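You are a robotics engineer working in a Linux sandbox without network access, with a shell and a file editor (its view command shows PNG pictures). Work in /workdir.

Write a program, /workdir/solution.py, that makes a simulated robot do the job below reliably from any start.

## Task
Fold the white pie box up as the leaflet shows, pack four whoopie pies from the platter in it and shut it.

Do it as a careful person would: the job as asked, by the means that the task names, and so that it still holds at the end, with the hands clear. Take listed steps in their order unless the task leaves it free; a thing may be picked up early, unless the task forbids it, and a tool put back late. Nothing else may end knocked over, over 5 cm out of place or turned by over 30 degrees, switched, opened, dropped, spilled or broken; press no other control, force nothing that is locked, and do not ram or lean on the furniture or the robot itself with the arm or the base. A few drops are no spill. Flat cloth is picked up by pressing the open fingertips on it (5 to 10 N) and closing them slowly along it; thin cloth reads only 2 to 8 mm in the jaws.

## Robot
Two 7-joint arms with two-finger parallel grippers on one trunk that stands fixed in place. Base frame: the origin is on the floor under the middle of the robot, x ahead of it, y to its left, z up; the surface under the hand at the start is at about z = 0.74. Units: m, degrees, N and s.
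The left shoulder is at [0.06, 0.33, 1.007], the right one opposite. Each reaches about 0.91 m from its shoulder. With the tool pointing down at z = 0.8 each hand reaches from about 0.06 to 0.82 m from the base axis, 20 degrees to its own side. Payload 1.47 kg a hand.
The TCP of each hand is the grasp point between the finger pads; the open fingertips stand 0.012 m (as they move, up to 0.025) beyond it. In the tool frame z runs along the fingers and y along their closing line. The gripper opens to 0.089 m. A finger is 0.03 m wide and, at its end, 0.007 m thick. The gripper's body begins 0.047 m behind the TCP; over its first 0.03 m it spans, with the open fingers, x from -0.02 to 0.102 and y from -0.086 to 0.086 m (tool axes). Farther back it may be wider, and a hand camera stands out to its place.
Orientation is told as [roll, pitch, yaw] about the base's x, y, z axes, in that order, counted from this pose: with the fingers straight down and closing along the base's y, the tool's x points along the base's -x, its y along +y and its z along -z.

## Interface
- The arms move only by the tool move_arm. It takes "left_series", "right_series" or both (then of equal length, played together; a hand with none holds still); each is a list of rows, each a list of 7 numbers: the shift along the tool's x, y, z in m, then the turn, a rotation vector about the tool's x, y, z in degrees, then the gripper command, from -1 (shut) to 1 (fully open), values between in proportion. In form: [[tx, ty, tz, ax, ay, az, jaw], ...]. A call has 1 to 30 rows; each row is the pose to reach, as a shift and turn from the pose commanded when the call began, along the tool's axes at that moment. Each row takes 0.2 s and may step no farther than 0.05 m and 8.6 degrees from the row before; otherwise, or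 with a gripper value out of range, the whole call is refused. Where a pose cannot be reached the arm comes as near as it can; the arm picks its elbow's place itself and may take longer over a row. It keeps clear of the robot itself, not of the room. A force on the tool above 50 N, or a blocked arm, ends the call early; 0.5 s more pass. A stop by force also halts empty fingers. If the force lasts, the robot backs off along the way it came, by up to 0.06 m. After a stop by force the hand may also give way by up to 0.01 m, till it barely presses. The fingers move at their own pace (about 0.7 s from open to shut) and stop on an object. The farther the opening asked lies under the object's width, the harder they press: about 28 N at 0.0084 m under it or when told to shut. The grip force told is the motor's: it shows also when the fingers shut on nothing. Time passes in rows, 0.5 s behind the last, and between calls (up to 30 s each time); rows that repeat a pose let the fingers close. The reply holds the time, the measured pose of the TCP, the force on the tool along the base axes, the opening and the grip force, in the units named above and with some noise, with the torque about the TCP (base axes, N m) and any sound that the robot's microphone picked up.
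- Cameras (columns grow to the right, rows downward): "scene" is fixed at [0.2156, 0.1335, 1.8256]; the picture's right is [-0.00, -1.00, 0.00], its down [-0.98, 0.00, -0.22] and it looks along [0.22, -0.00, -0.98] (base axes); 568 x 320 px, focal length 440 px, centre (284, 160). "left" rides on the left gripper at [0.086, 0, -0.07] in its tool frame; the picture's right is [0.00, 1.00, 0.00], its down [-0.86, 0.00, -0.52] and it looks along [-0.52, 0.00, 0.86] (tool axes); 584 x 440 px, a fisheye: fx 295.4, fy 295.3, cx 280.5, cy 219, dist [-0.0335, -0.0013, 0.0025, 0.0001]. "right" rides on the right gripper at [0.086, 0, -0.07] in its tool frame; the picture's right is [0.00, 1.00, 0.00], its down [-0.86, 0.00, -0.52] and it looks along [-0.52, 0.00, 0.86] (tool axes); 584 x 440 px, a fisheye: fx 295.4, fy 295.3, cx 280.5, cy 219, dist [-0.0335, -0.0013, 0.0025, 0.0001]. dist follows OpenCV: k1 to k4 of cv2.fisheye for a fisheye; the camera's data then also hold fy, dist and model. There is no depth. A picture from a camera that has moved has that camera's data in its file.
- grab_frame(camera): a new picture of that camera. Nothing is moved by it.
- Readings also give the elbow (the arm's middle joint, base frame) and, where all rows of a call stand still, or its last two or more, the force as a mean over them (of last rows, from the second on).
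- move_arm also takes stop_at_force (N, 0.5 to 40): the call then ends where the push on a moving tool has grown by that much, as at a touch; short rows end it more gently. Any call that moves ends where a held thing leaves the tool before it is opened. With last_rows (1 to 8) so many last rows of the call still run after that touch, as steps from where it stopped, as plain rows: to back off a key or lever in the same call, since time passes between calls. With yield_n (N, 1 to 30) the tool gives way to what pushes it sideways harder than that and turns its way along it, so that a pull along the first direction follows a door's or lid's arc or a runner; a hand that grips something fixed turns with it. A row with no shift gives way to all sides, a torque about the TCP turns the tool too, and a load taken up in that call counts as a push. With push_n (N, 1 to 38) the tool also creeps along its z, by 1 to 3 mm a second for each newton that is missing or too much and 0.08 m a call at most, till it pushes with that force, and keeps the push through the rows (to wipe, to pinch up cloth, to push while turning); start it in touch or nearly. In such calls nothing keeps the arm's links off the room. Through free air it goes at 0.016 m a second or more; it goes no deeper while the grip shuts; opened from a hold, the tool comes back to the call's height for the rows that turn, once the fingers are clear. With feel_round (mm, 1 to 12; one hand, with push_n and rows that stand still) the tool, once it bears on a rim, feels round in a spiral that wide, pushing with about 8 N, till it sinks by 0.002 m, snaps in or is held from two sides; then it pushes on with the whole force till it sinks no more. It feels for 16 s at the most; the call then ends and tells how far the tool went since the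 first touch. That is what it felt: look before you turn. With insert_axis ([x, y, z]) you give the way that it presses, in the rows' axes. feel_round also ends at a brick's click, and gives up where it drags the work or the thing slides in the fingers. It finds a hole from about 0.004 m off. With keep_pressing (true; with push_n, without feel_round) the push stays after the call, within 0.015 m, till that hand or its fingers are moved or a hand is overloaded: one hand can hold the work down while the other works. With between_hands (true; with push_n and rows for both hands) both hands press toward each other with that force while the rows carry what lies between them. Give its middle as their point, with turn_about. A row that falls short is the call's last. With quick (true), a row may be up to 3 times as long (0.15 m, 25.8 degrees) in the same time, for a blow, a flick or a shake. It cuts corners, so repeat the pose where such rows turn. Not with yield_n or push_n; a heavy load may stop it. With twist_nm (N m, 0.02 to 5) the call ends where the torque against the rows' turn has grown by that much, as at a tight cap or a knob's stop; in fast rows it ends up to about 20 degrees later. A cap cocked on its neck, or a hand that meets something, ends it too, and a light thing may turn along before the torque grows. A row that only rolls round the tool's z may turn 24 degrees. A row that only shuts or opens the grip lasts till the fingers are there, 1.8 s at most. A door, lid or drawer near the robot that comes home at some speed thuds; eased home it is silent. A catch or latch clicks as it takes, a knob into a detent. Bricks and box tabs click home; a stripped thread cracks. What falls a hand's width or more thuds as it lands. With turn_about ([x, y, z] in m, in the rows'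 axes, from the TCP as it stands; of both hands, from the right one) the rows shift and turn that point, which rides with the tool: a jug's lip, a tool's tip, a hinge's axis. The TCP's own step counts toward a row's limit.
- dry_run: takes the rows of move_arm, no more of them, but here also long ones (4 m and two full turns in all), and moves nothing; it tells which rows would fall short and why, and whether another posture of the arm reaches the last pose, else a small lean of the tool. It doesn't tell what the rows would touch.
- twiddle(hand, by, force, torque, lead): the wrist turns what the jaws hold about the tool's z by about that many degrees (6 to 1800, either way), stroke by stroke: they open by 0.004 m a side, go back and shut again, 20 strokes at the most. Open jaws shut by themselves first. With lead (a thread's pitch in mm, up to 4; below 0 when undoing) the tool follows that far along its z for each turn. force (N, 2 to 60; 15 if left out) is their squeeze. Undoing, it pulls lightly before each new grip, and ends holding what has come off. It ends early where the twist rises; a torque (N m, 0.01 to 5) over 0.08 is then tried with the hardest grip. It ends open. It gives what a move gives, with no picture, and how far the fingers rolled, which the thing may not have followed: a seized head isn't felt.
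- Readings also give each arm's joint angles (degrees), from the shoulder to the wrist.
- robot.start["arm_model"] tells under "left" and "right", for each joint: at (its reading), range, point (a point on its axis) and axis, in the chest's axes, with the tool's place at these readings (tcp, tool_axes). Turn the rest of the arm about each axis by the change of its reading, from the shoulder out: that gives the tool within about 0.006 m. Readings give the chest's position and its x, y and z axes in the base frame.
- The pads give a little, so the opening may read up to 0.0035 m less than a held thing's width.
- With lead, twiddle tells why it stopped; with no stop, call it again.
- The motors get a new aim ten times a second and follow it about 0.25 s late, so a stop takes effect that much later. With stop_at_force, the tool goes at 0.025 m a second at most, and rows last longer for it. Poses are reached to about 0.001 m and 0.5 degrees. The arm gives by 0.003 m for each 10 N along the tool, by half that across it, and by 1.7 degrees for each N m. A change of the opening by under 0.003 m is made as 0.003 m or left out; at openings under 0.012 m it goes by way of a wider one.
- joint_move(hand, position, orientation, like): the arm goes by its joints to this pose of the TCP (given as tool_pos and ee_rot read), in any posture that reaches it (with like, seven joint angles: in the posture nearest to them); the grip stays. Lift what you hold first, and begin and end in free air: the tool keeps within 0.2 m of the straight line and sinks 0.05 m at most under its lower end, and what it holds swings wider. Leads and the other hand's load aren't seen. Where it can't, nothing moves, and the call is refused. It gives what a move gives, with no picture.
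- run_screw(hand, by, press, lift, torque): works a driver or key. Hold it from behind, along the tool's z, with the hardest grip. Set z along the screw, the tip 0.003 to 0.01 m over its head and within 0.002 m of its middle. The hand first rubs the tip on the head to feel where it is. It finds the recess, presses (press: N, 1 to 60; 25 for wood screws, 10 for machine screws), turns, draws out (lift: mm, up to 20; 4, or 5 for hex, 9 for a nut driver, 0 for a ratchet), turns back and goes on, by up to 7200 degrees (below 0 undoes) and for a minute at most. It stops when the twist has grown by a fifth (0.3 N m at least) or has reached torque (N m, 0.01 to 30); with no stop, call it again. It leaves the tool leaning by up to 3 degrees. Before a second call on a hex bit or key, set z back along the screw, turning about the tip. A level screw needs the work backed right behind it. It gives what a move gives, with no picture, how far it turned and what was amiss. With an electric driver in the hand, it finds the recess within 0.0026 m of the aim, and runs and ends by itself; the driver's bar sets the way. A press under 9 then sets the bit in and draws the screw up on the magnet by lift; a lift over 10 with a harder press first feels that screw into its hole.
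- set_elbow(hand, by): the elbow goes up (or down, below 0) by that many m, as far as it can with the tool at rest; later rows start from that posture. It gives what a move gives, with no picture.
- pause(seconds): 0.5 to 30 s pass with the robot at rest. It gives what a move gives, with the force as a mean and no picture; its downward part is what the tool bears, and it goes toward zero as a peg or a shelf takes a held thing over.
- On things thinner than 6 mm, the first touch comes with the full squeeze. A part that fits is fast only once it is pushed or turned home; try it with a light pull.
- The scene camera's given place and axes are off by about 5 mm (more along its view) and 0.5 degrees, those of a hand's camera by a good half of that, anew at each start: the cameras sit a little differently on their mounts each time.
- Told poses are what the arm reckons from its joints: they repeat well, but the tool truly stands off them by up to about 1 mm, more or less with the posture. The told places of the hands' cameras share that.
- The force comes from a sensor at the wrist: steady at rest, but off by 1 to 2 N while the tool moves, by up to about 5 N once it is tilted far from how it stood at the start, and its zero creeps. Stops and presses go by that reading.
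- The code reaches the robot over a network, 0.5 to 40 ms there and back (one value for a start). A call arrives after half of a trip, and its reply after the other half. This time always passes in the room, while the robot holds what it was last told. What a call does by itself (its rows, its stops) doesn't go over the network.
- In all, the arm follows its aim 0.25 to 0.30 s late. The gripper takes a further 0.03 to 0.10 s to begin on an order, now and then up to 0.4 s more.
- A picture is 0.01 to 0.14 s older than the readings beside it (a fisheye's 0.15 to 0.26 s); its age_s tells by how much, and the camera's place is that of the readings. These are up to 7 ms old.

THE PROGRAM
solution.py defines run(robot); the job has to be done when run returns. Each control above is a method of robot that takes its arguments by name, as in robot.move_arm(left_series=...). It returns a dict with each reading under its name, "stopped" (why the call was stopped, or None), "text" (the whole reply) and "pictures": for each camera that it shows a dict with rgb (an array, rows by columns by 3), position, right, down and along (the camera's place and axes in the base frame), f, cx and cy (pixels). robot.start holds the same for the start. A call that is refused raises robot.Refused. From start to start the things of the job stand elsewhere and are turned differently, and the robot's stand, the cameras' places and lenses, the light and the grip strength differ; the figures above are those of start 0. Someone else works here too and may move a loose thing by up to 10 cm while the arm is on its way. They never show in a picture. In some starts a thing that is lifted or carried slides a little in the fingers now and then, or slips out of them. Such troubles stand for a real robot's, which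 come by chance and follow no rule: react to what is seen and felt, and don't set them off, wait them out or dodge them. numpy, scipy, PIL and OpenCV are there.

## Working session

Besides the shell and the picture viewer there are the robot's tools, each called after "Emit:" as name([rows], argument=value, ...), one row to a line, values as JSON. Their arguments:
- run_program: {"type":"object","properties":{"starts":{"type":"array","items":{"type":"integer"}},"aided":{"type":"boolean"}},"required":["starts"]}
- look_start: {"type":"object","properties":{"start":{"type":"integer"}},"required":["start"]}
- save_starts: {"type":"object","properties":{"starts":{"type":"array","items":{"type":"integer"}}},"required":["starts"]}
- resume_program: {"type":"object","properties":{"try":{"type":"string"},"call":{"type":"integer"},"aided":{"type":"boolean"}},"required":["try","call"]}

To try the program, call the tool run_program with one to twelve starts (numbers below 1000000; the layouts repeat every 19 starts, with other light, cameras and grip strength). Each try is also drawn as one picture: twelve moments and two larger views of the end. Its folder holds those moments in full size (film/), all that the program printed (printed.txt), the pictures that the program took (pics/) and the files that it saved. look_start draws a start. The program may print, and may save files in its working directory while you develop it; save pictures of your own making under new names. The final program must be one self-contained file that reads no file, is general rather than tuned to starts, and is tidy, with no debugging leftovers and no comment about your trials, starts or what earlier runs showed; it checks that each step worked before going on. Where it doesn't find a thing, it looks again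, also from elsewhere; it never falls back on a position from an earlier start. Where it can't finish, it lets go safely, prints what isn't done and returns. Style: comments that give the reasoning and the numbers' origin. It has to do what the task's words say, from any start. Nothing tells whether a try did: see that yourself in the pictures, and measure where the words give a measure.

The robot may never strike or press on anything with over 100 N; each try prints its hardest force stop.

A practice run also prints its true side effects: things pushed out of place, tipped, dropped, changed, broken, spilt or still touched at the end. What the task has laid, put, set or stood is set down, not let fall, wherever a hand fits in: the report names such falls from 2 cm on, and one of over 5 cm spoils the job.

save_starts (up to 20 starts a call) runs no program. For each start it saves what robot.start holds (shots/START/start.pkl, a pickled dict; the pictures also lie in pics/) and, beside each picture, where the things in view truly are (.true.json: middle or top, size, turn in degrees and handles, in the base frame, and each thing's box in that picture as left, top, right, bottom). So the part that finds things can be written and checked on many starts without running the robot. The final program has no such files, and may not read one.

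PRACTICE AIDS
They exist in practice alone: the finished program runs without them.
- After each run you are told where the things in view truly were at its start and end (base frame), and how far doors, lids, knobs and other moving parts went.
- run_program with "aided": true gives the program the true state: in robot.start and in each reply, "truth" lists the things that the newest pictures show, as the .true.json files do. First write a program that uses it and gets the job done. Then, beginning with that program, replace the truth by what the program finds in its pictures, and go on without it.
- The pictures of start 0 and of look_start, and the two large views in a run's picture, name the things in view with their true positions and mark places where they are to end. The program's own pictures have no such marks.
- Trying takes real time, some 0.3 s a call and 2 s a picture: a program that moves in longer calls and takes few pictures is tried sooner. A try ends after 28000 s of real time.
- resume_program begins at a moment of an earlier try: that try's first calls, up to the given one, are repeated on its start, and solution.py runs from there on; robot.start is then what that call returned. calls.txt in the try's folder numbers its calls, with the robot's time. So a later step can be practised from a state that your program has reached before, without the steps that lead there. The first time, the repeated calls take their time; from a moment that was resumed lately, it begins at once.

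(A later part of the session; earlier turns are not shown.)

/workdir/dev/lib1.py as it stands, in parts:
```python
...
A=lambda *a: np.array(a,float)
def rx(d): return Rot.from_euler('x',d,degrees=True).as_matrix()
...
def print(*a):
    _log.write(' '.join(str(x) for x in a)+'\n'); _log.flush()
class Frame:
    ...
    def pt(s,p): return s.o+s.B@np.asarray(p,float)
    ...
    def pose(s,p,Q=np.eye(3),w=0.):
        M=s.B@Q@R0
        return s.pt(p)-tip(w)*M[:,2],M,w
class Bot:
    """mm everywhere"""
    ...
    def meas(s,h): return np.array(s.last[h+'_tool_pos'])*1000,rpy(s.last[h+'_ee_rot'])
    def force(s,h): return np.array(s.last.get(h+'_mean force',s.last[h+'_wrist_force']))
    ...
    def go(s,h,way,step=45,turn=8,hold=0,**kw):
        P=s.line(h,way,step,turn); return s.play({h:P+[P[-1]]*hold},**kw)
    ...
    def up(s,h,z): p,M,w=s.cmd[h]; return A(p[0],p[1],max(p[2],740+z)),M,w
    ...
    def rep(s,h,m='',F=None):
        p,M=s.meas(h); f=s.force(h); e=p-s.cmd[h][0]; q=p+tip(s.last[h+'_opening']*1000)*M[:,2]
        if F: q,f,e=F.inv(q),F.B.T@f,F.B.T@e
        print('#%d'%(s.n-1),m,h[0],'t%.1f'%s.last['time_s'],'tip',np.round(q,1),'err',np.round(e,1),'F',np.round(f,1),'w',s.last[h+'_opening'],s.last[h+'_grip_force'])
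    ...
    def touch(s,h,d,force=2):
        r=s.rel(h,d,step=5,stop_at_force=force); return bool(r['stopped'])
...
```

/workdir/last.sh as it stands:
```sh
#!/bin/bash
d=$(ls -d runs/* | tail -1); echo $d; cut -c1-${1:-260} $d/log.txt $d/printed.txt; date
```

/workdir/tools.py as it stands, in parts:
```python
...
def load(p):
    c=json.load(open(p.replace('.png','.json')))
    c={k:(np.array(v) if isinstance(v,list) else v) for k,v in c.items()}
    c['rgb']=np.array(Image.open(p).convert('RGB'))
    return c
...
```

Emit:
run_program(starts=[0], aided=true)

```text
start 0: the program ran to its end; ended at 115 s after 64 calls; force stops 0; side effects: none; picture: runs/015_start0/film.png
truly, at the start (base frame, m): white pie box middle [0.443, 0.244, 0.741], turned -5.0 degrees; whoopie pie middle [0.549, -0.105, 0.766], turned 172.0 degrees; white pie box inside top [0.443, 0.246, 0.743], turned -5.0 degrees; whoopie pie middle [0.598, -0.183, 0.766], turned 102.0 degrees; whoopie pie middle [0.476, -0.151, 0.766], turned -118.0 degrees; whoopie pie middle [0.525, -0.229, 0.766], turned 32.0 degrees; white pie box front wall middle [0.431, 0.122, 0.741], turned to -0.0 degrees (shut 90.0, open 0.0); white pie box wall top middle [0.428, 0.093, 0.741], turned to -0.0 degrees (shut 90.0, open 0.0); platter middle [0.537, -0.167, 0.746], turned 32.0 degrees; white pie box inner wall middle [0.426, 0.065, 0.741], turned to 0.0 degrees (shut 90.0, open 0.0); white pie box right front ear middle [0.548, 0.111, 0.741], turned to -0.0 degrees (shut 90.0, open 0.0); white pie box left front ear middle [0.315, 0.133, 0.741], turned to -0.0 degrees (shut 90.0, open 0.0); white pie box right side middle [0.559, 0.233, 0.741], turned to 0.0 degrees (shut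 90.0, open 0.0); white pie box left side middle [0.326, 0.255, 0.741], turned to 0.0 degrees (shut 90.0, open 0.0); white pie box back wall middle [0.454, 0.366, 0.741], turned to -0.0 degrees (shut 90.0, open 0.0); leaflet middle [0.745, 0.223, 0.873], turned -92.0 degrees
truly, at the end (base frame, m): white pie box middle [0.436, 0.26, 0.742], turned -1.0 degrees; whoopie pie middle [0.549, -0.105, 0.766], turned 172.0 degrees; white pie box inside top [0.436, 0.262, 0.743], turned -1.0 degrees; whoopie pie middle [0.598, -0.183, 0.766], turned 102.0 degrees; whoopie pie middle [0.476, -0.151, 0.766], turned -118.0 degrees; whoopie pie middle [0.525, -0.229, 0.766], turned 32.0 degrees; white pie box right front ear middle [0.552, 0.137, 0.745], turned to 0.1 degrees (shut 90.0, open 0.0); white pie box front wall middle [0.435, 0.138, 0.742], turned to 0.1 degrees (shut 90.0, open 0.0); white pie box wall top middle [0.435, 0.109, 0.742], turned to 0.1 degrees (shut 90.0, open 0.0); white pie box inner wall middle [0.435, 0.081, 0.742], turned to -0.0 degrees (shut 90.0, open 0.0); white pie box back wall middle [0.438, 0.383, 0.742], turned to 0.0 degrees (shut 90.0, open 0.0); white pie box left side middle [0.32, 0.262, 0.749], turned to 17.3 degrees (shut 90.0, open 0.0); white pie box right side middle [0.553, 0.259, 0.745], turned to 8.3 degrees (shut 90.0, open 0.0); white pie box left back ear middle [0.322, 0.383, 0.749], turned to 0.0 degrees (shut 90.0, open 0.0); white pie box right back ear middle [0.554, 0.381, 0.745], turned to 0.0 degrees (shut 90.0, open 0.0); white pie box left front ear middle [0.319, 0.139, 0.749], turned to 0.0 degrees (shut 90.0, open 0.0)
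truly, parts that move: white pie box front wall turns from 90 (shut) to 0 (open) degrees: -0 at the start, -0 to 0.1 on the way, 0.1 at the end; white pie box wall top turns from 90 (shut) to 0 (open) degrees: -0 at the start, -0 to 0.1 on the way, 0.1 at the end; white pie box inner wall turns from 90 (shut) to 0 (open) degrees: 0 at the start, 0 to 0 on the way, -0 at the end; white pie box right front ear turns from 90 (shut) to 0 (open) degrees: -0 at the start, -0 to 0.1 on the way, 0.1 at the end; white pie box left front ear turns from 90 (shut) to 0 (open) degrees: -0 at the start, -0 to -0 on the way, 0 at the end; white pie box right side turns from 90 (shut) to 0 (open) degrees: 0 at the start, 0 to 28.1 on the way, 8.3 at the end; white pie box left side turns from 90 (shut) to 0 (open) degrees: 0 at the start, 0 to 44 on the way, 17.3 at the end; white pie box back wall turns from 90 (shut) to 0 (open) degrees: -0 at the start, -0 to -0 on the way, 0 at the end
```

```bash
cd /workdir && ./last.sh
```

```text
runs/015_start0
dict_keys(['white pie box', 'whoopie pie', 'inside', 'front wall', 'wall top', 'platter', 'inner wall', 'right front ear', 'left front ear', 'right side', 'left side', 'back wall', 'leaflet'])
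[443. 244. 740.] -5.494279586942186
#3 touch l t4.4 tip [  0.  209.8   3.5] err [0. 0. 0.] F [-0.2  0.5  1.2] w 0.0 22.6
#4 touch r t5.7 tip [   0.3 -125.7    2.8] err [0. 0. 0.] F [ 0.1 -0.5  0.8] w 0.0 22.2
#6 drag l t8.3 tip [  3.7 209.3   3.2] err [ 3.5 -0.7  4.2] F [ 3.7 -1.2  9. ] w 0.0 22.4
#6 drag r t8.3 tip [   2.3 -125.3    2.8] err [ 2.2 -0.3  4.5] F [-0.8 -4.1  8.6] w 0.0 22.4
[434.         258.33333333 740.        ] -1.1873073157288265
     left [60.9, -37.2, -75.6, 136.5, -41.9, 61.8, -168.3]
     right [84.7, 34.6, -42.3, 91.6, 25.2, 63.6, -144.1]
#11 table r t14.4 tip [-165.4   -7.9    0.1] err [0. 0. 0.] F [ 0.  -0.4  0.8] w 0.0 22.9
#16 press l t21.7 tip [443.4 270.2 744.3] err [ 2.8 -1.1 10.1] F [-0.1  0.9 24.7] w 0.0 21.6
#18 edge d=13.0 n=16.4 r t24.3 tip [-157.4   -7.7    0.3] err [-13.    0.5   0.9] F [-16.4  -8.1   8.5] w 0.0 21.8
#18 holder l t24.3 tip [ 5.4 13.2  4.4] err [ 7.8  0.1 10.2] F [11.4 -1.1 21.4] w 0.0 22.0
#18  {} [0.434, 0.258, 0.741] -1.0 0
#19 arc r t26.1 tip [-156.9   -7.8    6.5] err [-12.3   0.4  -4.9] F [-13.5  -2.7  -1.6] w 0.0 21.8
#19 holder l t26.1 tip [ 5.4 13.3  4.4] err [ 7.8  0.2 10.2] F [11.2 -1.2 21.9] w 0.0 21.7
#19  {'left side': 7.2} [0.434, 0.258, 0.741] -1.0 0
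#20 arc r t27.6 tip [-154.9   -7.7   16. ] err [-12.9   0.6  -4.6] F [-14.6  -2.8  -1.5] w 0.0 22.3
#20 holder l t27.6 tip [ 5.4 13.4  4.4] err [ 7.2  0.3 10.2] F [ 8.7  0.1 21.5] w 0.0 22.4
#20  {'left side': 17.9} [0.434, 0.258, 0.741] -1.0 0
#21 arc r t30.7 tip [-138.6   -6.3   37.4] err [-11.9   1.8   1.6] F [-14.5  -4.6   7.7] w 0.0 21.8
#21 holder l t30.7 tip [ 7.2 14.5  4.5] err [ 3.6  1.3 10.3] F [ 1.2  3.8 26. ] w 0.0 22.5
#21  {'left side': 44.0} [0.437, 0.259, 0.741] -1.0 0
#22 over r t36.4 tip [-68.7  -7.7  31.7] err [-0.3  0.3  0.7] F [ 0.2 -0.1 -0.2] w 0.0 22.8
#22  {'left side': 17.3} [0.438, 0.259, 0.741] -1.0 0
#23 released {'left side': 17.3} [0.438, 0.259, 0.741] -1.0 0
     right [91.0, 44.6, -35.7, 79.5, 26.9, 64.5, -127.5]
[438.2 259.2 740. ] -1.2180139527104383
#29 table l t47.7 tip [165.3   7.6   0.8] err [0. 0. 0.] F [-0.   0.1  0.4] w 0.0 22.5
#36 press r t58.4 tip [429.1 249.4 744.4] err [ 4.2  5.8 18.9] F [-0.7 -0.9 21.5] w 0.0 22.5
#38 edge d=13.0 n=21.4 l t61.1 tip [155.4  11.3   5.5] err [10.6  3.3  5.4] F [21.7  2.5  0.3] w 0.0 22.0
#38 holder r t61.1 tip [-11.   -9.5   4.2] err [-6.7  6.4 18.8] F [-13.   -8.1  27. ] w 0.0 22.6
#38  {'right side': 5.0, 'left side': 17.3} [0.436, 0.261, 0.741] -1.0 0
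#39 arc l t62.8 tip [153.4  11.6  14.7] err [7.  3.6 2.6] F [16.1  1.9 -1.4] w 0.0 21.9
#39 holder r t62.8 tip [-11.   -9.5   4.2] err [-6.7  6.4 18.8] F [-13.   -8.   26.9] w 0.0 22.2
#39  {'right side': 15.5, 'left side': 17.3} [0.436, 0.261, 0.741] -1.0 0
#40 arc l t64.3 tip [149.5  11.4  25.2] err [5.8 3.4 3.9] F [13.3  2.6  1.1] w 0.0 22.2
#40 holder r t64.3 tip [-11.   -9.4   4.2] err [-6.1  6.5 18.8] F [-13.   -7.5  26.6] w 0.0 21.8
#40  {'right side': 28.1, 'left side': 17.3} [0.436, 0.261, 0.741] 0.0 0
#41 arc l t67.4 tip [128.3   9.   37.1] err [0.1 1.  0.6] F [0.3 0.3 0.4] w 0.0 22.3
#41 holder r t67.4 tip [-10.6  -9.3   4.3] err [-0.4  6.5 18.8] F [-4.7 -1.6 22.8] w 0.0 22.2
#41  {'right side': 8.3, 'left side': 17.3} [0.437, 0.261, 0.741] -1.0 0
#42 over l t73.4 tip [68.2  8.8 31.2] err [-0.3  0.9  0.2] F [-0.   0.   0.5] w 0.0 22.7
#42  {'right side': 8.3, 'left side': 17.3} [0.437, 0.261, 0.741] -1.0 0
#43 released {'right side': 8.3, 'left side': 17.3} [0.437, 0.261, 0.741] -1.0 0
     left [120.7, -42.9, -103.2, 116.0, -48.2, 62.6, -140.9]
[436.6 260.6 740. ] -0.30454649850091436
#48 SIDES DONE {'right side': 8.3, 'left side': 17.3} [0.437, 0.261, 0.742] -1.0 0
#54 press l t90.6 tip [436.7 261.9 744.3] err [ 1.3 -1.4  6.3] F [ 0.7  1.  17.9] w 0.0 22.1
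#56 ear r t98.3 tip [-54.8 -77.1  22.1] err [ 0.1 -1.1  0.1] F [ 0.   0.1 -0.3] w 0.0 22.6
#56  {'left side': 17.3, 'right side': 8.3} [0.437, 0.26, 0.741] -1.0 0
#57 released {'left side': 17.3, 'right side': 8.3} [0.437, 0.26, 0.741] -1.0 0
#59 ear r t109.2 tip [ 55.3 -75.7  23.1] err [0.3 0.3 1.1] F [0.1 0.1 0. ] w 0.0 22.5
#59  {'right side': 8.3, 'left side': 17.3} [0.437, 0.26, 0.741] -1.0 0
#60 released {'left side': 17.3, 'right side': 8.3} [0.437, 0.26, 0.741] -1.0 0
#64 EARS DONE {'left side': 17.3, 'right side': 8.3} [0.436, 0.26, 0.742] -1.0 0
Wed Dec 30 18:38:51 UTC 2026
```

```bash
cd /workdir && cat > dev/e3.py <<'EOF'
import pickle
def run(robot):
    b=Bot(robot); D=[]
    F=Frame(0,0,0)
    def rec(h):
        p,M=b.meas(h); D.append(dict(h=h,p=p,M=M,cmd=b.cmd[h],f=b.force(h),m=np.array(b.last[h+'_moment']),q=np.array(b.last[h+'_joint angles']),chest=(b.last.get('chest position'),b.last.get('chest axes'))))
    for h,pts in ((R,[((330,-60),np.eye(3)),((350,-250),rx(35)),((600,0),rx(30))]),(L,[((620,350),np.eye(3)),((300,660),np.eye(3)),((580,580),rx(-35))])):
        for (x,y),Q in pts:
            b.go(h,[b.up(h,150),F.pose((x,y,120),Q),F.pose((x,y,12),Q)],hold=3); rec(h); D[-1]['free']=True
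            b.touch(h,(0,0,-15)); p=b.cmd[h]
            for d in [(0,0,-4),(0,0,-9),(6,0,-9),(-6,0,-9),(0,0,-9),(0,6,-9),(0,-6,-9),(0,0,-9),(0,0,-3)]:
                b.go(h,[(p[0]+A(*d),p[1],0)],step=6,hold=3); rec(h); b.rep(h,str(d))
        b.go(h,[b.up(h,150)])
    pickle.dump((D,robot.start['arm_model']),open('give.pkl','wb'))
EOF
cat dev/lib1.py dev/e3.py > solution.py; python -c "
import pickle
s=pickle.load(open('shots/0/start.pkl','rb')); print(s['arm_model']['left']); print([k for k in s])"
```

```text
{'at': [44.04, -10.25, -15.73, 116.06, -2.92, 73.93, -150.67], 'range': [[-175.0, 175.0], [-116.0, 118.0], [-175.0, 175.0], [-3.0, 181.0], [-175.0, 175.0], [-95.0, 178.0], [-175.0, 175.0]], 'point': [[0.06, 0.33, 0.0], [0.06, 0.33, 0.0], [0.0225, 0.3662, 0.2883], [0.0682, 0.3419, 0.2973], [0.3756, 0.1735, 0.2763], [0.3756, 0.1735, 0.2763], [0.4417, 0.1363, 0.1791]], 'axis': [[0.0, 0.0, -1.0], [0.6952, 0.7188, 0.0], [0.1279, -0.1237, -0.9841], [0.4774, 0.8774, -0.0482], [-0.8371, 0.4708, 0.2786], [0.4904, 0.8715, 0.0008], [0.0013, -0.0016, 1.0]], 'slides': [False, False, False, False, False, False, False], 'tcp': [0.4415, 0.1366, 0.0293], 'tool_axes': [[-1.0, 0.0006, 0.0013], [0.0006, 1.0, 0.0016], [-0.0013, 0.0016, -1.0]]}
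['stopped', 'text', 'time_s', 'left_tool_pos', 'left_ee_rot', 'left_wrist_force', 'left_moment', 'left_opening', 'left_grip_force', 'left_joint angles', 'left_elbow', 'right_tool_pos', 'right_ee_rot', 'right_wrist_force', 'right_moment', 'right_opening', 'right_grip_force', 'right_joint angles', 'right_elbow', 'chest position', 'chest axes', 'pictures', 'arm_model']
```

Emit:
run_program(starts=[0])

```text
start 0: the program ran to its end; ended at 104 s after 68 calls; force stops 0; side effects: none; picture: runs/016_start0/film.png
truly, at the start (base frame, m): white pie box middle [0.443, 0.244, 0.741], turned -5.0 degrees; whoopie pie middle [0.549, -0.105, 0.766], turned 172.0 degrees; white pie box inside top [0.443, 0.246, 0.743], turned -5.0 degrees; whoopie pie middle [0.598, -0.183, 0.766], turned 102.0 degrees; whoopie pie middle [0.476, -0.151, 0.766], turned -118.0 degrees; whoopie pie middle [0.525, -0.229, 0.766], turned 32.0 degrees; white pie box front wall middle [0.431, 0.122, 0.741], turned to -0.0 degrees (shut 90.0, open 0.0); white pie box wall top middle [0.428, 0.093, 0.741], turned to -0.0 degrees (shut 90.0, open 0.0); platter middle [0.537, -0.167, 0.746], turned 32.0 degrees; white pie box inner wall middle [0.426, 0.065, 0.741], turned to 0.0 degrees (shut 90.0, open 0.0); white pie box right front ear middle [0.548, 0.111, 0.741], turned to -0.0 degrees (shut 90.0, open 0.0); white pie box left front ear middle [0.315, 0.133, 0.741], turned to -0.0 degrees (shut 90.0, open 0.0); white pie box right side middle [0.559, 0.233, 0.741], turned to 0.0 degrees (shut 90.0, open 0.0); white pie box left side middle [0.326, 0.255, 0.741], turned to 0.0 degrees (shut 90.0, open 0.0); white pie box back wall middle [0.454, 0.366, 0.741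], turned to -0.0 degrees (shut 90.0, open 0.0); leaflet middle [0.745, 0.223, 0.873], turned -92.0 degrees
truly, at the end (base frame, m): white pie box middle [0.443, 0.244, 0.741], turned -5.0 degrees; whoopie pie middle [0.549, -0.105, 0.766], turned 172.0 degrees; white pie box inside top [0.443, 0.246, 0.743], turned -5.0 degrees; whoopie pie middle [0.598, -0.183, 0.766], turned 102.0 degrees; whoopie pie middle [0.476, -0.151, 0.766], turned -118.0 degrees; whoopie pie middle [0.525, -0.229, 0.766], turned 32.0 degrees; white pie box right front ear middle [0.548, 0.111, 0.741], turned to -0.0 degrees (shut 90.0, open 0.0); platter middle [0.537, -0.167, 0.746], turned 32.0 degrees; white pie box inner wall middle [0.426, 0.065, 0.741], turned to 0.0 degrees (shut 90.0, open 0.0); white pie box wall top middle [0.428, 0.093, 0.741], turned to -0.0 degrees (shut 90.0, open 0.0); white pie box front wall middle [0.431, 0.122, 0.741], turned to -0.0 degrees (shut 90.0, open 0.0); white pie box right lid wing middle [0.572, 0.476, 0.741], turned to 0.0 degrees (shut 90.0, open 0.0); leaflet middle [0.745, 0.223, 0.873], turned -92.0 degrees; white pie box lid flap middle [0.476, 0.594, 0.741], turned to 0.0 degrees (shut 90.0, open 0.0); white pie box right side middle [0.559, 0.233, 0.741], turned to 0.0 degrees (shut 90.0, open 0.0); white pie box lid middle [0.465, 0.482, 0.741], turned to 0.0 degrees (shut 90.0, open 0.0)
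truly, parts that move: white pie box front wall turns from 90 (shut) to 0 (open) degrees: -0 at the start, -0 to -0 on the way, -0 at the end; white pie box wall top turns from 90 (shut) to 0 (open) degrees: -0 at the start, -0 to -0 on the way, -0 at the end; white pie box inner wall turns from 90 (shut) to 0 (open) degrees: 0 at the start, 0 to 0 on the way, 0 at the end; white pie box right front ear turns from 90 (shut) to 0 (open) degrees: -0 at the start, -0 to -0 on the way, -0 at the end; white pie box left front ear turns from 90 (shut) to 0 (open) degrees: -0 at the start, -0 to -0 on the way, -0 at the end; white pie box right side turns from 90 (shut) to 0 (open) degrees: 0 at the start, 0 to 0 on the way, 0 at the end; white pie box left side turns from 90 (shut) to 0 (open) degrees: 0 at the start, 0 to 0 on the way, 0 at the end; white pie box back wall turns from 90 (shut) to 0 (open) degrees: -0 at the start, -0 to -0 on the way, -0 at the end
```

```bash
cd /workdir && ./last.sh | head -70; ls runs/016_start0
```

```text
runs/016_start0
#3 (0, 0, -4) r t5.6 tip [330.  -60.9 740. ] err [-0.1  0.1  3.9] F [-3.9 -4.2 13.9] w 0.0 22.0
#4 (0, 0, -9) r t7.0 tip [330.  -60.9 740. ] err [-0.1  0.1  8.9] F [-9.  -9.3 31.2] w 0.0 21.6
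#5 (6, 0, -9) r t8.3 tip [332.6 -59.4 739.9] err [-3.4  1.6  8.8] F [-17.  -8.  33.] w 0.0 22.0
#6 (-6, 0, -9) r t9.8 tip [332.7 -59.5 739.9] err [8.5 1.4 8.8] F [ 7.8 -6.3 21.7] w 0.0 22.0
#7 (0, 0, -9) r t11.1 tip [332.6 -59.5 739.9] err [2.5 1.5 8.8] F [-2.7 -6.8 26.2] w 0.0 22.6
#8 (0, 6, -9) r t12.4 tip [332.7 -59.4 739.9] err [ 2.6 -4.1  8.8] F [ -4.  -17.4  33. ] w 0.0 22.2
#9 (0, -6, -9) r t14.0 tip [332.6 -59.3 739.9] err [2.5 7.4 8.8] F [-1.4  4.1 19.4] w 0.0 22.3
#10 (0, 0, -9) r t15.3 tip [332.7 -59.3 739.9] err [2.6 1.7 8.8] F [-2.4 -6.6 25.9] w 0.0 22.4
#11 (0, 0, -3) r t16.6 tip [332.5 -59.3 740. ] err [2.4 1.7 2.9] F [ 3.  -1.2  6.7] w 0.0 22.0
#14 (0, 0, -4) r t22.5 tip [ 349.4 -249.3  742.6] err [-0.1  0.   3.9] F [-2.4 -2.3 13.1] w 0.0 21.6
#15 (0, 0, -9) r t23.8 tip [ 349.4 -249.3  742.6] err [-0.1 -0.1  8.8] F [-5.6 -4.2 29.1] w 0.0 22.3
#16 (6, 0, -9) r t25.2 tip [ 349.7 -249.   742.4] err [-5.5  0.2  8.7] F [-17.6  -8.9  32.9] w 0.0 21.8
#17 (-6, 0, -9) r t26.7 tip [ 349.8 -249.2  742.5] err [ 6.1 -0.1  8.7] F [ 7.6  0.1 24.9] w 0.0 21.9
#18 (0, 0, -9) r t28.0 tip [ 349.7 -249.2  742.5] err [0.2 0.  8.7] F [-5.2 -4.2 28.8] w 0.0 22.3
#19 (0, 6, -9) r t29.3 tip [ 349.8 -249.1  742.4] err [ 0.3 -5.7  8.8] F [-10.8 -16.2  31.7] w 0.0 23.0
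#20 (0, -6, -9) r t30.9 tip [ 349.8 -249.2  742.5] err [0.3 5.8 8.6] F [ 0.2  7.8 26.4] w 0.0 22.1
#21 (0, 0, -9) r t32.2 tip [ 349.8 -249.1  742.4] err [0.3 0.1 8.6] F [-4.9 -3.7 29. ] w 0.0 22.0
#22 (0, 0, -3) r t33.5 tip [ 349.8 -249.1  742.5] err [0.4 0.2 2.8] F [-1.3 -1.9 10. ] w 0.0 21.9
#25 (0, 0, -4) r t40.0 tip [600.3  -0.2 742.3] err [0.1 0.  3.9] F [-2.6 -2.8  6.8] w 0.0 21.6
#26 (0, 0, -9) r t41.4 tip [600.3  -0.1 742.3] err [0.1 0.  8.8] F [-6.3 -6.  15.3] w 0.0 22.1
#27 (6, 0, -9) r t42.7 tip [604.3   1.4 742.3] err [-1.8  1.4  8.8] F [-8.4 -4.2 14.9] w 0.0 22.4
#28 (-6, 0, -9) r t44.2 tip [601.1   0.5 742.6] err [6.5 0.5 9. ] F [5.6 0.  9.7] w 0.0 21.7
#29 (0, 0, -9) r t45.5 tip [601.1   0.7 742.4] err [0.8 0.7 8.9] F [-3.6 -3.4 13.6] w 0.0 22.2
#30 (0, 6, -9) r t46.9 tip [602.9   2.9 742.1] err [ 2.6 -2.9  8.7] F [-4.7 -8.4 14.8] w 0.0 22.4
#31 (0, -6, -9) r t48.4 tip [602.1  -0.2 742.3] err [1.8 5.7 8.7] F [ 0.7  5.7 10.2] w 0.0 22.2
#32 (0, 0, -9) r t49.7 tip [602.2  -0.2 742.3] err [ 1.9 -0.1  8.8] F [-4.7 -4.5 14.1] w 0.0 22.1
#33 (0, 0, -3) r t51.0 tip [602.1  -0.1 742.4] err [1.8 0.  2.9] F [ 1.2 -0.3  3.8] w 0.0 21.8
#37 (0, 0, -4) l t58.5 tip [620.8 349.7 739.7] err [0.  0.  3.9] F [-1.7  0.4  6.8] w 0.0 22.8
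#38 (0, 0, -9) l t59.8 tip [620.8 349.6 739.7] err [ 0.  -0.1  8.9] F [-6.6  0.4 16.1] w 0.0 23.0
#39 (6, 0, -9) l t61.1 tip [625.3 349.9 739.3] err [-1.5  0.2  8.5] F [-9.8  0.6 17.4] w 0.0 22.9
#40 (-6, 0, -9) l t62.6 tip [621.3 349.7 739.8] err [6.2 0.  9. ] F [5.5 0.3 9.8] w 0.0 22.9
#41 (0, 0, -9) l t64.0 tip [621.3 349.7 739.6] err [0.5 0.  8.8] F [-6.2  0.2 15.8] w 0.0 22.3
#42 (0, 6, -9) l t65.3 tip [621.4 349.8 739.6] err [ 0.6 -5.8  8.8] F [-6.8 -5.4 16.1] w 0.0 22.2
#43 (0, -6, -9) l t66.8 tip [621.5 349.9 739.3] err [0.7 6.  8.5] F [-6.5  6.7 15.9] w 0.0 23.1
#44 (0, 0, -9) l t68.1 tip [621.5 349.8 739.3] err [0.7 0.1 8.5] F [-6.4  0.7 15.8] w 0.0 22.9
#45 (0, 0, -3) l t69.5 tip [621.5 349.8 739.4] err [0.6 0.1 2.6] F [1.4 0.5 4.1] w 0.0 22.6
   >> 46 ['left hand out of reach, approached as far as the arm can: row 13 (row 13: joint 2, 7 at its end (1 is at the shoulder); short by 0.018 m and 0.0 degrees)']
   >> 48 ['left hand out of reach, approached as far as the arm can: row 1 (row 1: joint 2, 7 at its end (1 is at the shoulder); short by 0.005 m and 0.0 degrees)']
#48 (0, 0, -4) l t75.0 tip [312.3 645.4 845.9] err [ 12.4 -14.6 112.9] F [0.2 0.1 0.1] w 0.0 22.6
#49 (0, 0, -9) l t76.3 tip [312.3 645.3 840.5] err [ 12.4 -14.7 112.5] F [ 0.5 -0.   0.1] w 0.0 22.2
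#50 (6, 0, -9) l t77.7 tip [317.8 645.2 840.7] err [ 11.9 -14.8 112.7] F [ 0.5  0.2 -0. ] w 0.0 22.5
#51 (-6, 0, -9) l t79.3 tip [306.6 643.8 841.2] err [ 12.7 -16.2 113.2] F [0.2 0.6 0.3] w 0.0 22.6
#52 (0, 0, -9) l t80.7 tip [312.4 644.7 840.5] err [ 12.5 -15.3 112.5] F [ 0.4 -0.   0.1] w 0.0 22.8
   >> 53 ['left hand out of reach, approached as far as the arm can: row 1 (row 1: joint 7 at its end (1 is at the shoulder); short by 0.006 m and 0.0 degrees)']
#53 (0, 6, -9) l t81.4 tip [312.2 645.6 840.3] err [ 12.3 -20.4 112.3] F [0.2 0.2 0. ] w 0.0 21.8
#54 (0, -6, -9) l t82.9 tip [312.3 633.6 840.4] err [ 12.4 -20.4 112.4] F [ 0.5  0.2 -0.1] w 0.0 22.7
#55 (0, 0, -9) l t84.2 tip [312.5 639.7 840.3] err [ 12.6 -20.3 112.3] F [0.5 0.2 0.4] w 0.0 22.5
#56 (0, 0, -3) l t85.5 tip [312.6 639.4 847.2] err [ 12.6 -20.6 113.2] F [ 0.4 -0.1  0.3] w 0.0 23.1
#59 (0, 0, -4) l t91.7 tip [593.4 563.8 844.3] err [ 13.3 -16.2 111.3] F [0.4 1.4 1.5] w 0.0 23.2
#60 (0, 0, -9) l t93.0 tip [593.4 564.  839.1] err [ 13.3 -16.  111.1] F [0.3 1.8 1.1] w 0.0 22.9
   >> 61 ['left hand out of reach, approached as far as the arm can: row 1 (row 1: joint 7 at its end (1 is at the shoulder); short by 0.005 m and 0.0 degrees)']
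#61 (6, 0, -9) l t93.8 tip [594.5 563.8 839.2] err [  8.4 -16.2 111.2] F [0.5 1.9 1. ] w 0.0 22.5
#62 (-6, 0, -9) l t95.3 tip [582.7 563.8 839.3] err [  8.6 -16.2 111.3] F [0.6 1.5 1.3] w 0.0 22.8
#63 (0, 0, -9) l t96.6 tip [588.7 563.5 839.4] err [  8.6 -16.5 111.4] F [0.8 1.4 1.2] w 0.0 22.5
#64 (0, 6, -9) l t97.9 tip [587.4 569.2 838.6] err [  7.2 -16.7 110.6] F [0.4 1.7 1.2] w 0.0 22.8
#65 (0, -6, -9) l t99.4 tip [587.9 558.  838.2] err [  7.7 -15.9 110.2] F [0.7 1.8 0.8] w 0.0 23.0
#66 (0, 0, -9) l t100.8 tip [587.6 563.7 838. ] err [  7.4 -16.3 110. ] F [0.7 1.5 1.1] w 0.0 22.1
#67 (0, 0, -3) l t102.1 tip [587.5 563.9 844.4] err [  7.3 -16.1 110.4] F [0.3 1.5 1. ] w 0.0 22.9
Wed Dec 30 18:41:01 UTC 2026
calls.txt
film
film.png
give.pkl
log.txt
pics
printed.txt
solution.py
```

```bash
cd /workdir && cat > dev/kin.py <<'EOF'
import numpy as np
from scipy.spatial.transform import Rotation as Rot
def fk(m,q,chest=np.array([0,0,1.007])):
    Rm=np.eye(3); t=np.zeros(3); ax=[];pt=[]
    for a,p,d in zip(np.array(m['axis']),np.array(m['point']),np.radians(np.array(q)-m['at'])):
        a=Rm@a/np.linalg.norm(a); p=Rm@p+t; ax.append(a); pt.append(p)
        S=Rot.from_rotvec(a*d).as_matrix(); Rm=S@Rm; t=S@(t-p)+p
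    tcp=Rm@m['tcp']+t; ax=np.array(ax); pt=np.array(pt)
    J=np.vstack([np.cross(ax,tcp-pt).T,ax.T])
    return tcp+chest,Rm@np.array(m['tool_axes']).T,J,pt+chest
EOF
cat > /tmp/fit.py <<'EOF'
import sys; sys.path.insert(0,'dev')
from kin import *
import pickle
np.set_printoptions(suppress=True,precision=3,linewidth=150)
D,am=pickle.load(open('runs/016_start0/give.pkl','rb'))
X=[];Y=[]
for d in D[:40]:
    if d.get('free'): f0,m0=d['f'],d['m']; e0=np.r_[(d['p']-d['cmd'][0])/1000,Rot.from_matrix(d['M']@d['cmd'][1].T).as_rotvec()]; print('free',e0*1000, fk(am[d['h']],d['q'])[0]*1000-d['p']); continue
    p,M,J,_=fk(am[d['h']],d['q'])
    w=np.r_[d['f']-f0,d['m']-m0]; tau=J.T@w
    e=np.r_[(d['p']-d['cmd'][0])/1000,Rot.from_matrix(d['M']@d['cmd'][1].T).as_rotvec()]
    X.append(J*tau); Y.append(e)
X=np.array(X);Y=np.array(Y); W=np.array([1,1,1,.1,.1,.1])
c=np.linalg.lstsq((X*W[:,None]).reshape(-1,7),(Y*W).ravel(),rcond=None)[0]
print('compliance rad/Nm',c*1000,'k',1/c)
E=(X@c-Y); print('rms',E.std(0)*1000)
for y,e in zip(Y,E): print(y[:3]*1000,np.degrees(y[3:]),e[:3]*1000,np.degrees(e[3:]))
EOF
python /tmp/fit.py
```

```text
free [-0.2    0.     0.081 -1.744  1.747 -1.744] [ 0.231 -0.361 -0.21 ]
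free [-0.2   -0.009 -0.139 -1.745 -0.002  1.745] [ 0.035 -0.071 -0.217]
free [ 0.5   -0.291 -0.174  0.002  1.745 -1.745] [ 0.211 -0.351 -0.059]
free [-0.4   -0.2   -0.419  0.003  1.745 -3.491] [-0.375  0.166 -0.546]
compliance rad/Nm [  1.546   2.018   1.451   0.917  11.21    3.561 -16.987] k [ 646.631  495.49   689.35  1090.993   89.208  280.813  -58.87 ]
rms [1.278 1.234 2.354 4.064 4.553 5.408]
[-0.1  0.1  3.9] [-0.1  0.1 -0.2] [ 0.207  0.911 -2.508] [ 0.341 -0.056  0.228]
[-0.1  0.1  8.9] [-0.1  0.1 -0.2] [ 0.391  2.295 -5.711] [ 0.661 -0.013  0.237]
[-3.4  1.6  8.8] [-0.1  0.2  0. ] [ 0.054  2.311 -5.945] [0.669 0.255 0.376]
[8.5 1.4 8.8] [ 0.199 -0.201 -0.3  ] [-1.182  0.041 -4.202] [ 0.579 -0.553 -0.213]
[2.5 1.5 8.8] [ 0.1 -0.  -0.3] [ 0.28  1.05 -4.91] [ 0.606 -0.238  0.193]
[ 2.6 -4.1  8.8] [-0.6    0.003 -0.6  ] [ 0.856  1.995 -6.343] [ 0.815 -0.039  0.282]
[2.5 7.4 8.8] [ 0.8   -0.101 -0.199] [-0.313 -0.204 -3.313] [ 0.423 -0.332  0.353]
[2.6 1.7 8.8] [ 0.1 -0.  -0.2] [ 0.258  0.946 -4.819] [ 0.606 -0.266  0.058]
[2.4 1.7 2.9] [ 0.1 -0.1 -0.2] [ 0.035 -0.738 -1.154] [ 0.218 -0.178  0.056]
[-0.1  0.   3.9] [0.1 0.  0.1] [ 1.168  1.508 -2.217] [ 0.269 -0.107 -0.267]
[-0.1 -0.1  8.8] [ 0.4 -0.1  0.1] [ 2.405  3.329 -5.14 ] [ 0.417 -0.131 -0.456]
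[-5.5  0.2  8.7] [0.298 0.302 0.599] [ 3.69   3.109 -6.854] [ 0.327  0.212 -0.735]
[ 6.1 -0.1  8.7] [ 0.5   -0.5    0.002] [ 0.487  3.092 -3.176] [ 0.465 -0.446 -0.664]
[0.2 0.  8.7] [ 0.4 -0.1  0. ] [ 2.222  3.155 -4.995] [ 0.436 -0.158 -0.352]
[ 0.3 -5.7  8.8] [-0.3  0.   0. ] [ 1.695  4.439 -7.233] [ 0.456 -0.109 -0.47 ]
[0.3 5.8 8.6] [ 1.001 -0.197  0.302] [ 2.417  1.959 -2.733] [ 0.492 -0.144 -0.577]
[0.3 0.1 8.6] [ 0.4   -0.099  0.3  ] [ 2.135  3.346 -4.768] [ 0.439 -0.133 -0.687]
[0.4 0.2 2.8] [0.1 0.  0.3] [ 0.566  0.989 -1.422] [ 0.177 -0.077 -0.476]
[0.1 0.  3.9] [0.1 0.  0. ] [ 1.298  0.931 -0.22 ] [ 0.074 -0.269 -0.058]
[0.1 0.  8.8] [0.2 0.  0. ] [ 2.588  1.828 -1.315] [ 0.137 -0.516 -0.114]
[-1.8  1.4  8.8] [0.4   0.001 0.3  ] [ 2.29   2.744 -1.581] [ 0.051 -0.266 -0.25 ]
[6.5 0.5 9. ] [ 0.597 -0.703 -0.496] [0.375 0.484 0.277] [-0.073 -0.473  0.116]
[0.8 0.7 8.9] [ 0.4 -0.1 -0.1] [ 2.235  1.908 -0.954] [ 0.067 -0.516 -0.   ]
[ 2.6 -2.9  8.7] [ 0.1 -0.1 -0.2] [ 2.015  1.968 -1.479] [ 0.077 -0.569 -0.105]
[1.8 5.7 8.7] [ 0.9   -0.201 -0.098] [-0.377  1.979  0.61 ] [-0.005 -0.46   0.245]
[ 1.9 -0.1  8.8] [ 0.3 -0.1 -0.1] [ 0.926  2.226 -1.231] [ 0.085 -0.461 -0.002]
[1.8 0.  2.9] [ 0.2 -0.1 -0.2] [0.381 0.738 0.629] [ 0.002 -0.303  0.1  ]
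[0.  0.  3.9] [ 0.   0.  -0.2] [ 1.953  0.187 -0.044] [ 0.079 -0.394  0.192]
[ 0.  -0.1  8.9] [ 0.1 -0.  -0.2] [ 3.56   0.582 -0.825] [ 0.089 -0.727  0.23 ]
[-1.5  0.2  8.5] [ 0.1  0.1 -0.2] [ 4.077  0.42  -0.787] [ 0.09  -0.64   0.271]
[6.2 0.  9. ] [ 0.099 -0.8   -0.099] [1.038 0.131 0.551] [ 0.087 -0.629  0.009]
[0.5 0.  8.8] [ 0.1 -0.  -0.1] [ 3.22   0.267 -0.682] [ 0.086 -0.758  0.111]
[ 0.6 -5.8  8.8] [-0.3    0.001 -0.4  ] [ 2.921 -0.497 -0.966] [-0.003 -0.685  0.203]
[0.7 6.  8.5] [0.4   0.001 0.2  ] [ 2.717  1.803 -0.376] [ 0.335 -0.734  0.097]
[0.7 0.1 8.5] [0.  0.  0.1] [ 2.737  0.657 -0.623] [ 0.187 -0.699 -0.064]
[0.6 0.1 2.6] [ 0.  -0.2  0.1] [1.743 0.046 0.758] [ 0.06  -0.262 -0.11 ]
```

```bash
cd /workdir && cat > /tmp/fit.py <<'EOF'
import sys; sys.path.insert(0,'dev')
from kin import *
import pickle
np.set_printoptions(suppress=True,precision=3,linewidth=170)
D,am=pickle.load(open('runs/016_start0/give.pkl','rb'))
def sk(v): return np.array([[0,-v[2],v[1]],[v[2],0,-v[0]],[-v[1],v[0],0]])
for mode in ('joint','joint-nom','cart','both','both-nom'):
  X=[];Y=[]
  for d in D[:40]:
    if d.get('free'): f0,m0=d['f'],d['m']; continue
    p,M,J,_=fk(am[d['h']],d['q'])
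    f=d['f']-f0; m=d['m']-m0
    if mode=='joint' and len(X)<9: print(f,m,np.cross(M[:,2]*.024,f),d['q'])
    if 'nom' in mode: m=np.cross(M[:,2]*.024,f)
    w=np.r_[f,m]; tau=J.T@w
    e=np.r_[(d['p']-d['cmd'][0])/1000,Rot.from_matrix(d['M']@d['cmd'][1].T).as_rotvec()]
    z=M[:,2]; zz=np.outer(z,z); cols=[]
    if mode[:5] in('joint','both','both-'): cols+=list((J*tau).T)
    if mode[:4] in('cart','both'): cols+=[np.r_[zz@f,0,0,0],np.r_[f-zz@f,0,0,0],np.r_[0,0,0,m],np.r_[np.cross(z,m),np.cross(z,f)*-1]]
    X.append(np.array(cols).T); Y.append(e)
  X=np.array(X);Y=np.array(Y); W=np.array([1,1,1,.1,.1,.1])
  c=np.linalg.lstsq((X*W[:,None]).reshape(-1,X.shape[2]),(Y*W).ravel(),rcond=None)[0]
  E=(X@c-Y); print(mode,c*1000,'rms',np.sqrt((E**2).mean(0))*1000)
EOF
python /tmp/fit.py
```

```text
[-4.35 -4.31 14.19] [-0.14 -0.01 -0.01] [-0.104  0.105 -0.   ] [  93.1   11.9  -45.5  146.7   19.3   26.3 -149.1]
[-9.46 -9.38 31.42] [-0.24  0.01  0.  ] [-0.227  0.229  0.   ] [  93.    11.9  -45.4  146.7   19.3   26.4 -149.1]
[-17.48  -8.09  33.28] [-0.19 -0.07 -0.11] [-0.196  0.423  0.   ] [  92.2   12.4  -44.9  146.    19.9   26.8 -149.9]
[ 7.36 -6.36 21.96] [-0.2   0.07  0.14] [-0.151 -0.178 -0.001] [  92.3   12.   -44.8  146.6   19.6   25.9 -149.2]
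[-3.19 -6.82 26.48] [-0.2   0.03 -0.02] [-0.163  0.077  0.   ] [  92.    12.1  -44.6  146.3   19.6   26.3 -149.3]
[ -4.49 -17.51  33.22] [-0.38 -0.03 -0.01] [-0.427  0.109 -0.   ] [  92.4   12.5  -44.8  145.8   19.    27.  -148.2]
[-1.9   4.05 19.69] [ 0.05  0.12 -0.15] [0.104 0.045 0.001] [  91.1   11.6  -43.8  146.8   20.    25.5 -150.1]
[-2.83 -6.65 26.14] [-0.19  0.05  0.06] [-0.158  0.068  0.   ] [  91.4   12.   -44.   146.3   19.3   26.2 -149.2]
[ 2.51 -1.22  6.95] [-0.04 -0.01  0.04] [-0.029 -0.06  -0.   ] [  91.3   11.8  -43.9  146.5   19.    26.1 -148.9]
joint [  1.546   2.018   1.451   0.917  11.21    3.561 -16.987] rms [1.951 1.898 3.348 6.259 7.341 5.517]
joint-nom [   1.514    1.996    1.432    0.88    11.005    3.152 2095.225] rms [1.95  1.931 3.386 6.12  7.548 5.163]
cart [ 0.346  0.291  2.139 -0.261] rms [2.707 2.443 2.691 4.815 3.74  4.066]
both [ 1.012  0.879  1.226  1.391 -1.358  1.488 12.354  0.243  0.174 26.888 -0.102] rms [0.681 0.413 0.374 1.569 1.738 1.736]
both-nom [        0.918         0.632         1.219         1.447         3.161         1.361       310.317         0.246    -18608.832 -32307236.692   -775374.03 ] rms [0.535 0.493 0.352 2.396 3.627 2.678]
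```

```bash
cd /workdir && cat > /tmp/fit.py <<'EOF'
import sys; sys.path.insert(0,'dev')
from kin import *
import pickle
np.set_printoptions(suppress=True,precision=3,linewidth=170)
D,am=pickle.load(open('runs/016_start0/give.pkl','rb'))
for cj in (1/np.array([1500,1500,1000,1000,1000,800,800.]),np.ones(7)/1000):
  X=[];Y=[]
  for d in D[:40]:
    if d.get('free'): f0,m0=d['f'],d['m']; continue
    p,M,J,_=fk(am[d['h']],d['q'])
    f=d['f']-f0; m=d['m']-m0
    w=np.r_[f,m]; tau=J.T@w
    e=(d['p']-d['cmd'][0])/1000
    z=M[:,2]; zz=np.outer(z,z)
    X.append(np.array([J[:3]@(cj*tau),zz@f,f-zz@f]).T); Y.append(e)
  X=np.array(X);Y=np.array(Y)
  c=np.linalg.lstsq(X.reshape(-1,3),Y.ravel(),rcond=None)[0]
  for c in (c,np.array([1,3e-4,1.5e-4])):
    E=(X@c-Y); print(c*[1,1000,1000],'rms',np.sqrt((E**2).mean(0))*1000)
print(np.c_[Y,E][::2]*1000)
EOF
python /tmp/fit.py
```

```text
[1.312 0.243 0.161] rms [0.678 0.49  0.364]
[1.   0.3  0.15] rms [0.857 0.983 0.932]
[1.135 0.234 0.18 ] rms [0.812 0.467 0.341]
[1.   0.3  0.15] rms [0.916 0.816 1.04 ]
[[-0.1    0.1    3.9   -0.253 -0.059  1.194]
 [-3.4    1.6    8.8   -0.673 -0.337  2.75 ]
 [ 2.5    1.5    8.8   -0.795 -0.71   1.634]
 [ 2.5    7.4    8.8   -0.891 -1.826  0.755]
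 [ 2.4    1.7    2.9   -0.389 -1.129  0.373]
 [-0.1   -0.1    8.8    0.179 -1.126  0.658]
 [ 6.1   -0.1    8.7   -1.517 -0.785  0.235]
 [ 0.3   -5.7    8.8   -0.366 -0.949  1.287]
 [ 0.3    0.1    8.6   -0.055 -1.088  0.876]
 [ 0.1    0.     3.9    0.402 -0.338  0.377]
 [-1.8    1.4    8.8    0.692 -0.374 -0.298]
 [ 0.8    0.7    8.9    0.58  -0.624 -0.318]
 [ 1.8    5.7    8.7   -1.019 -0.616 -0.802]
 [ 1.8    0.     2.9   -0.177  0.072  0.357]
 [ 0.    -0.1    8.9    1.449  0.36   0.479]
 [ 6.2    0.     9.    -0.794  0.147 -0.278]
 [ 0.6   -5.8    8.8    0.726  1.18   0.407]
 [ 0.7    0.1    8.5    0.713  0.393  0.674]]
```

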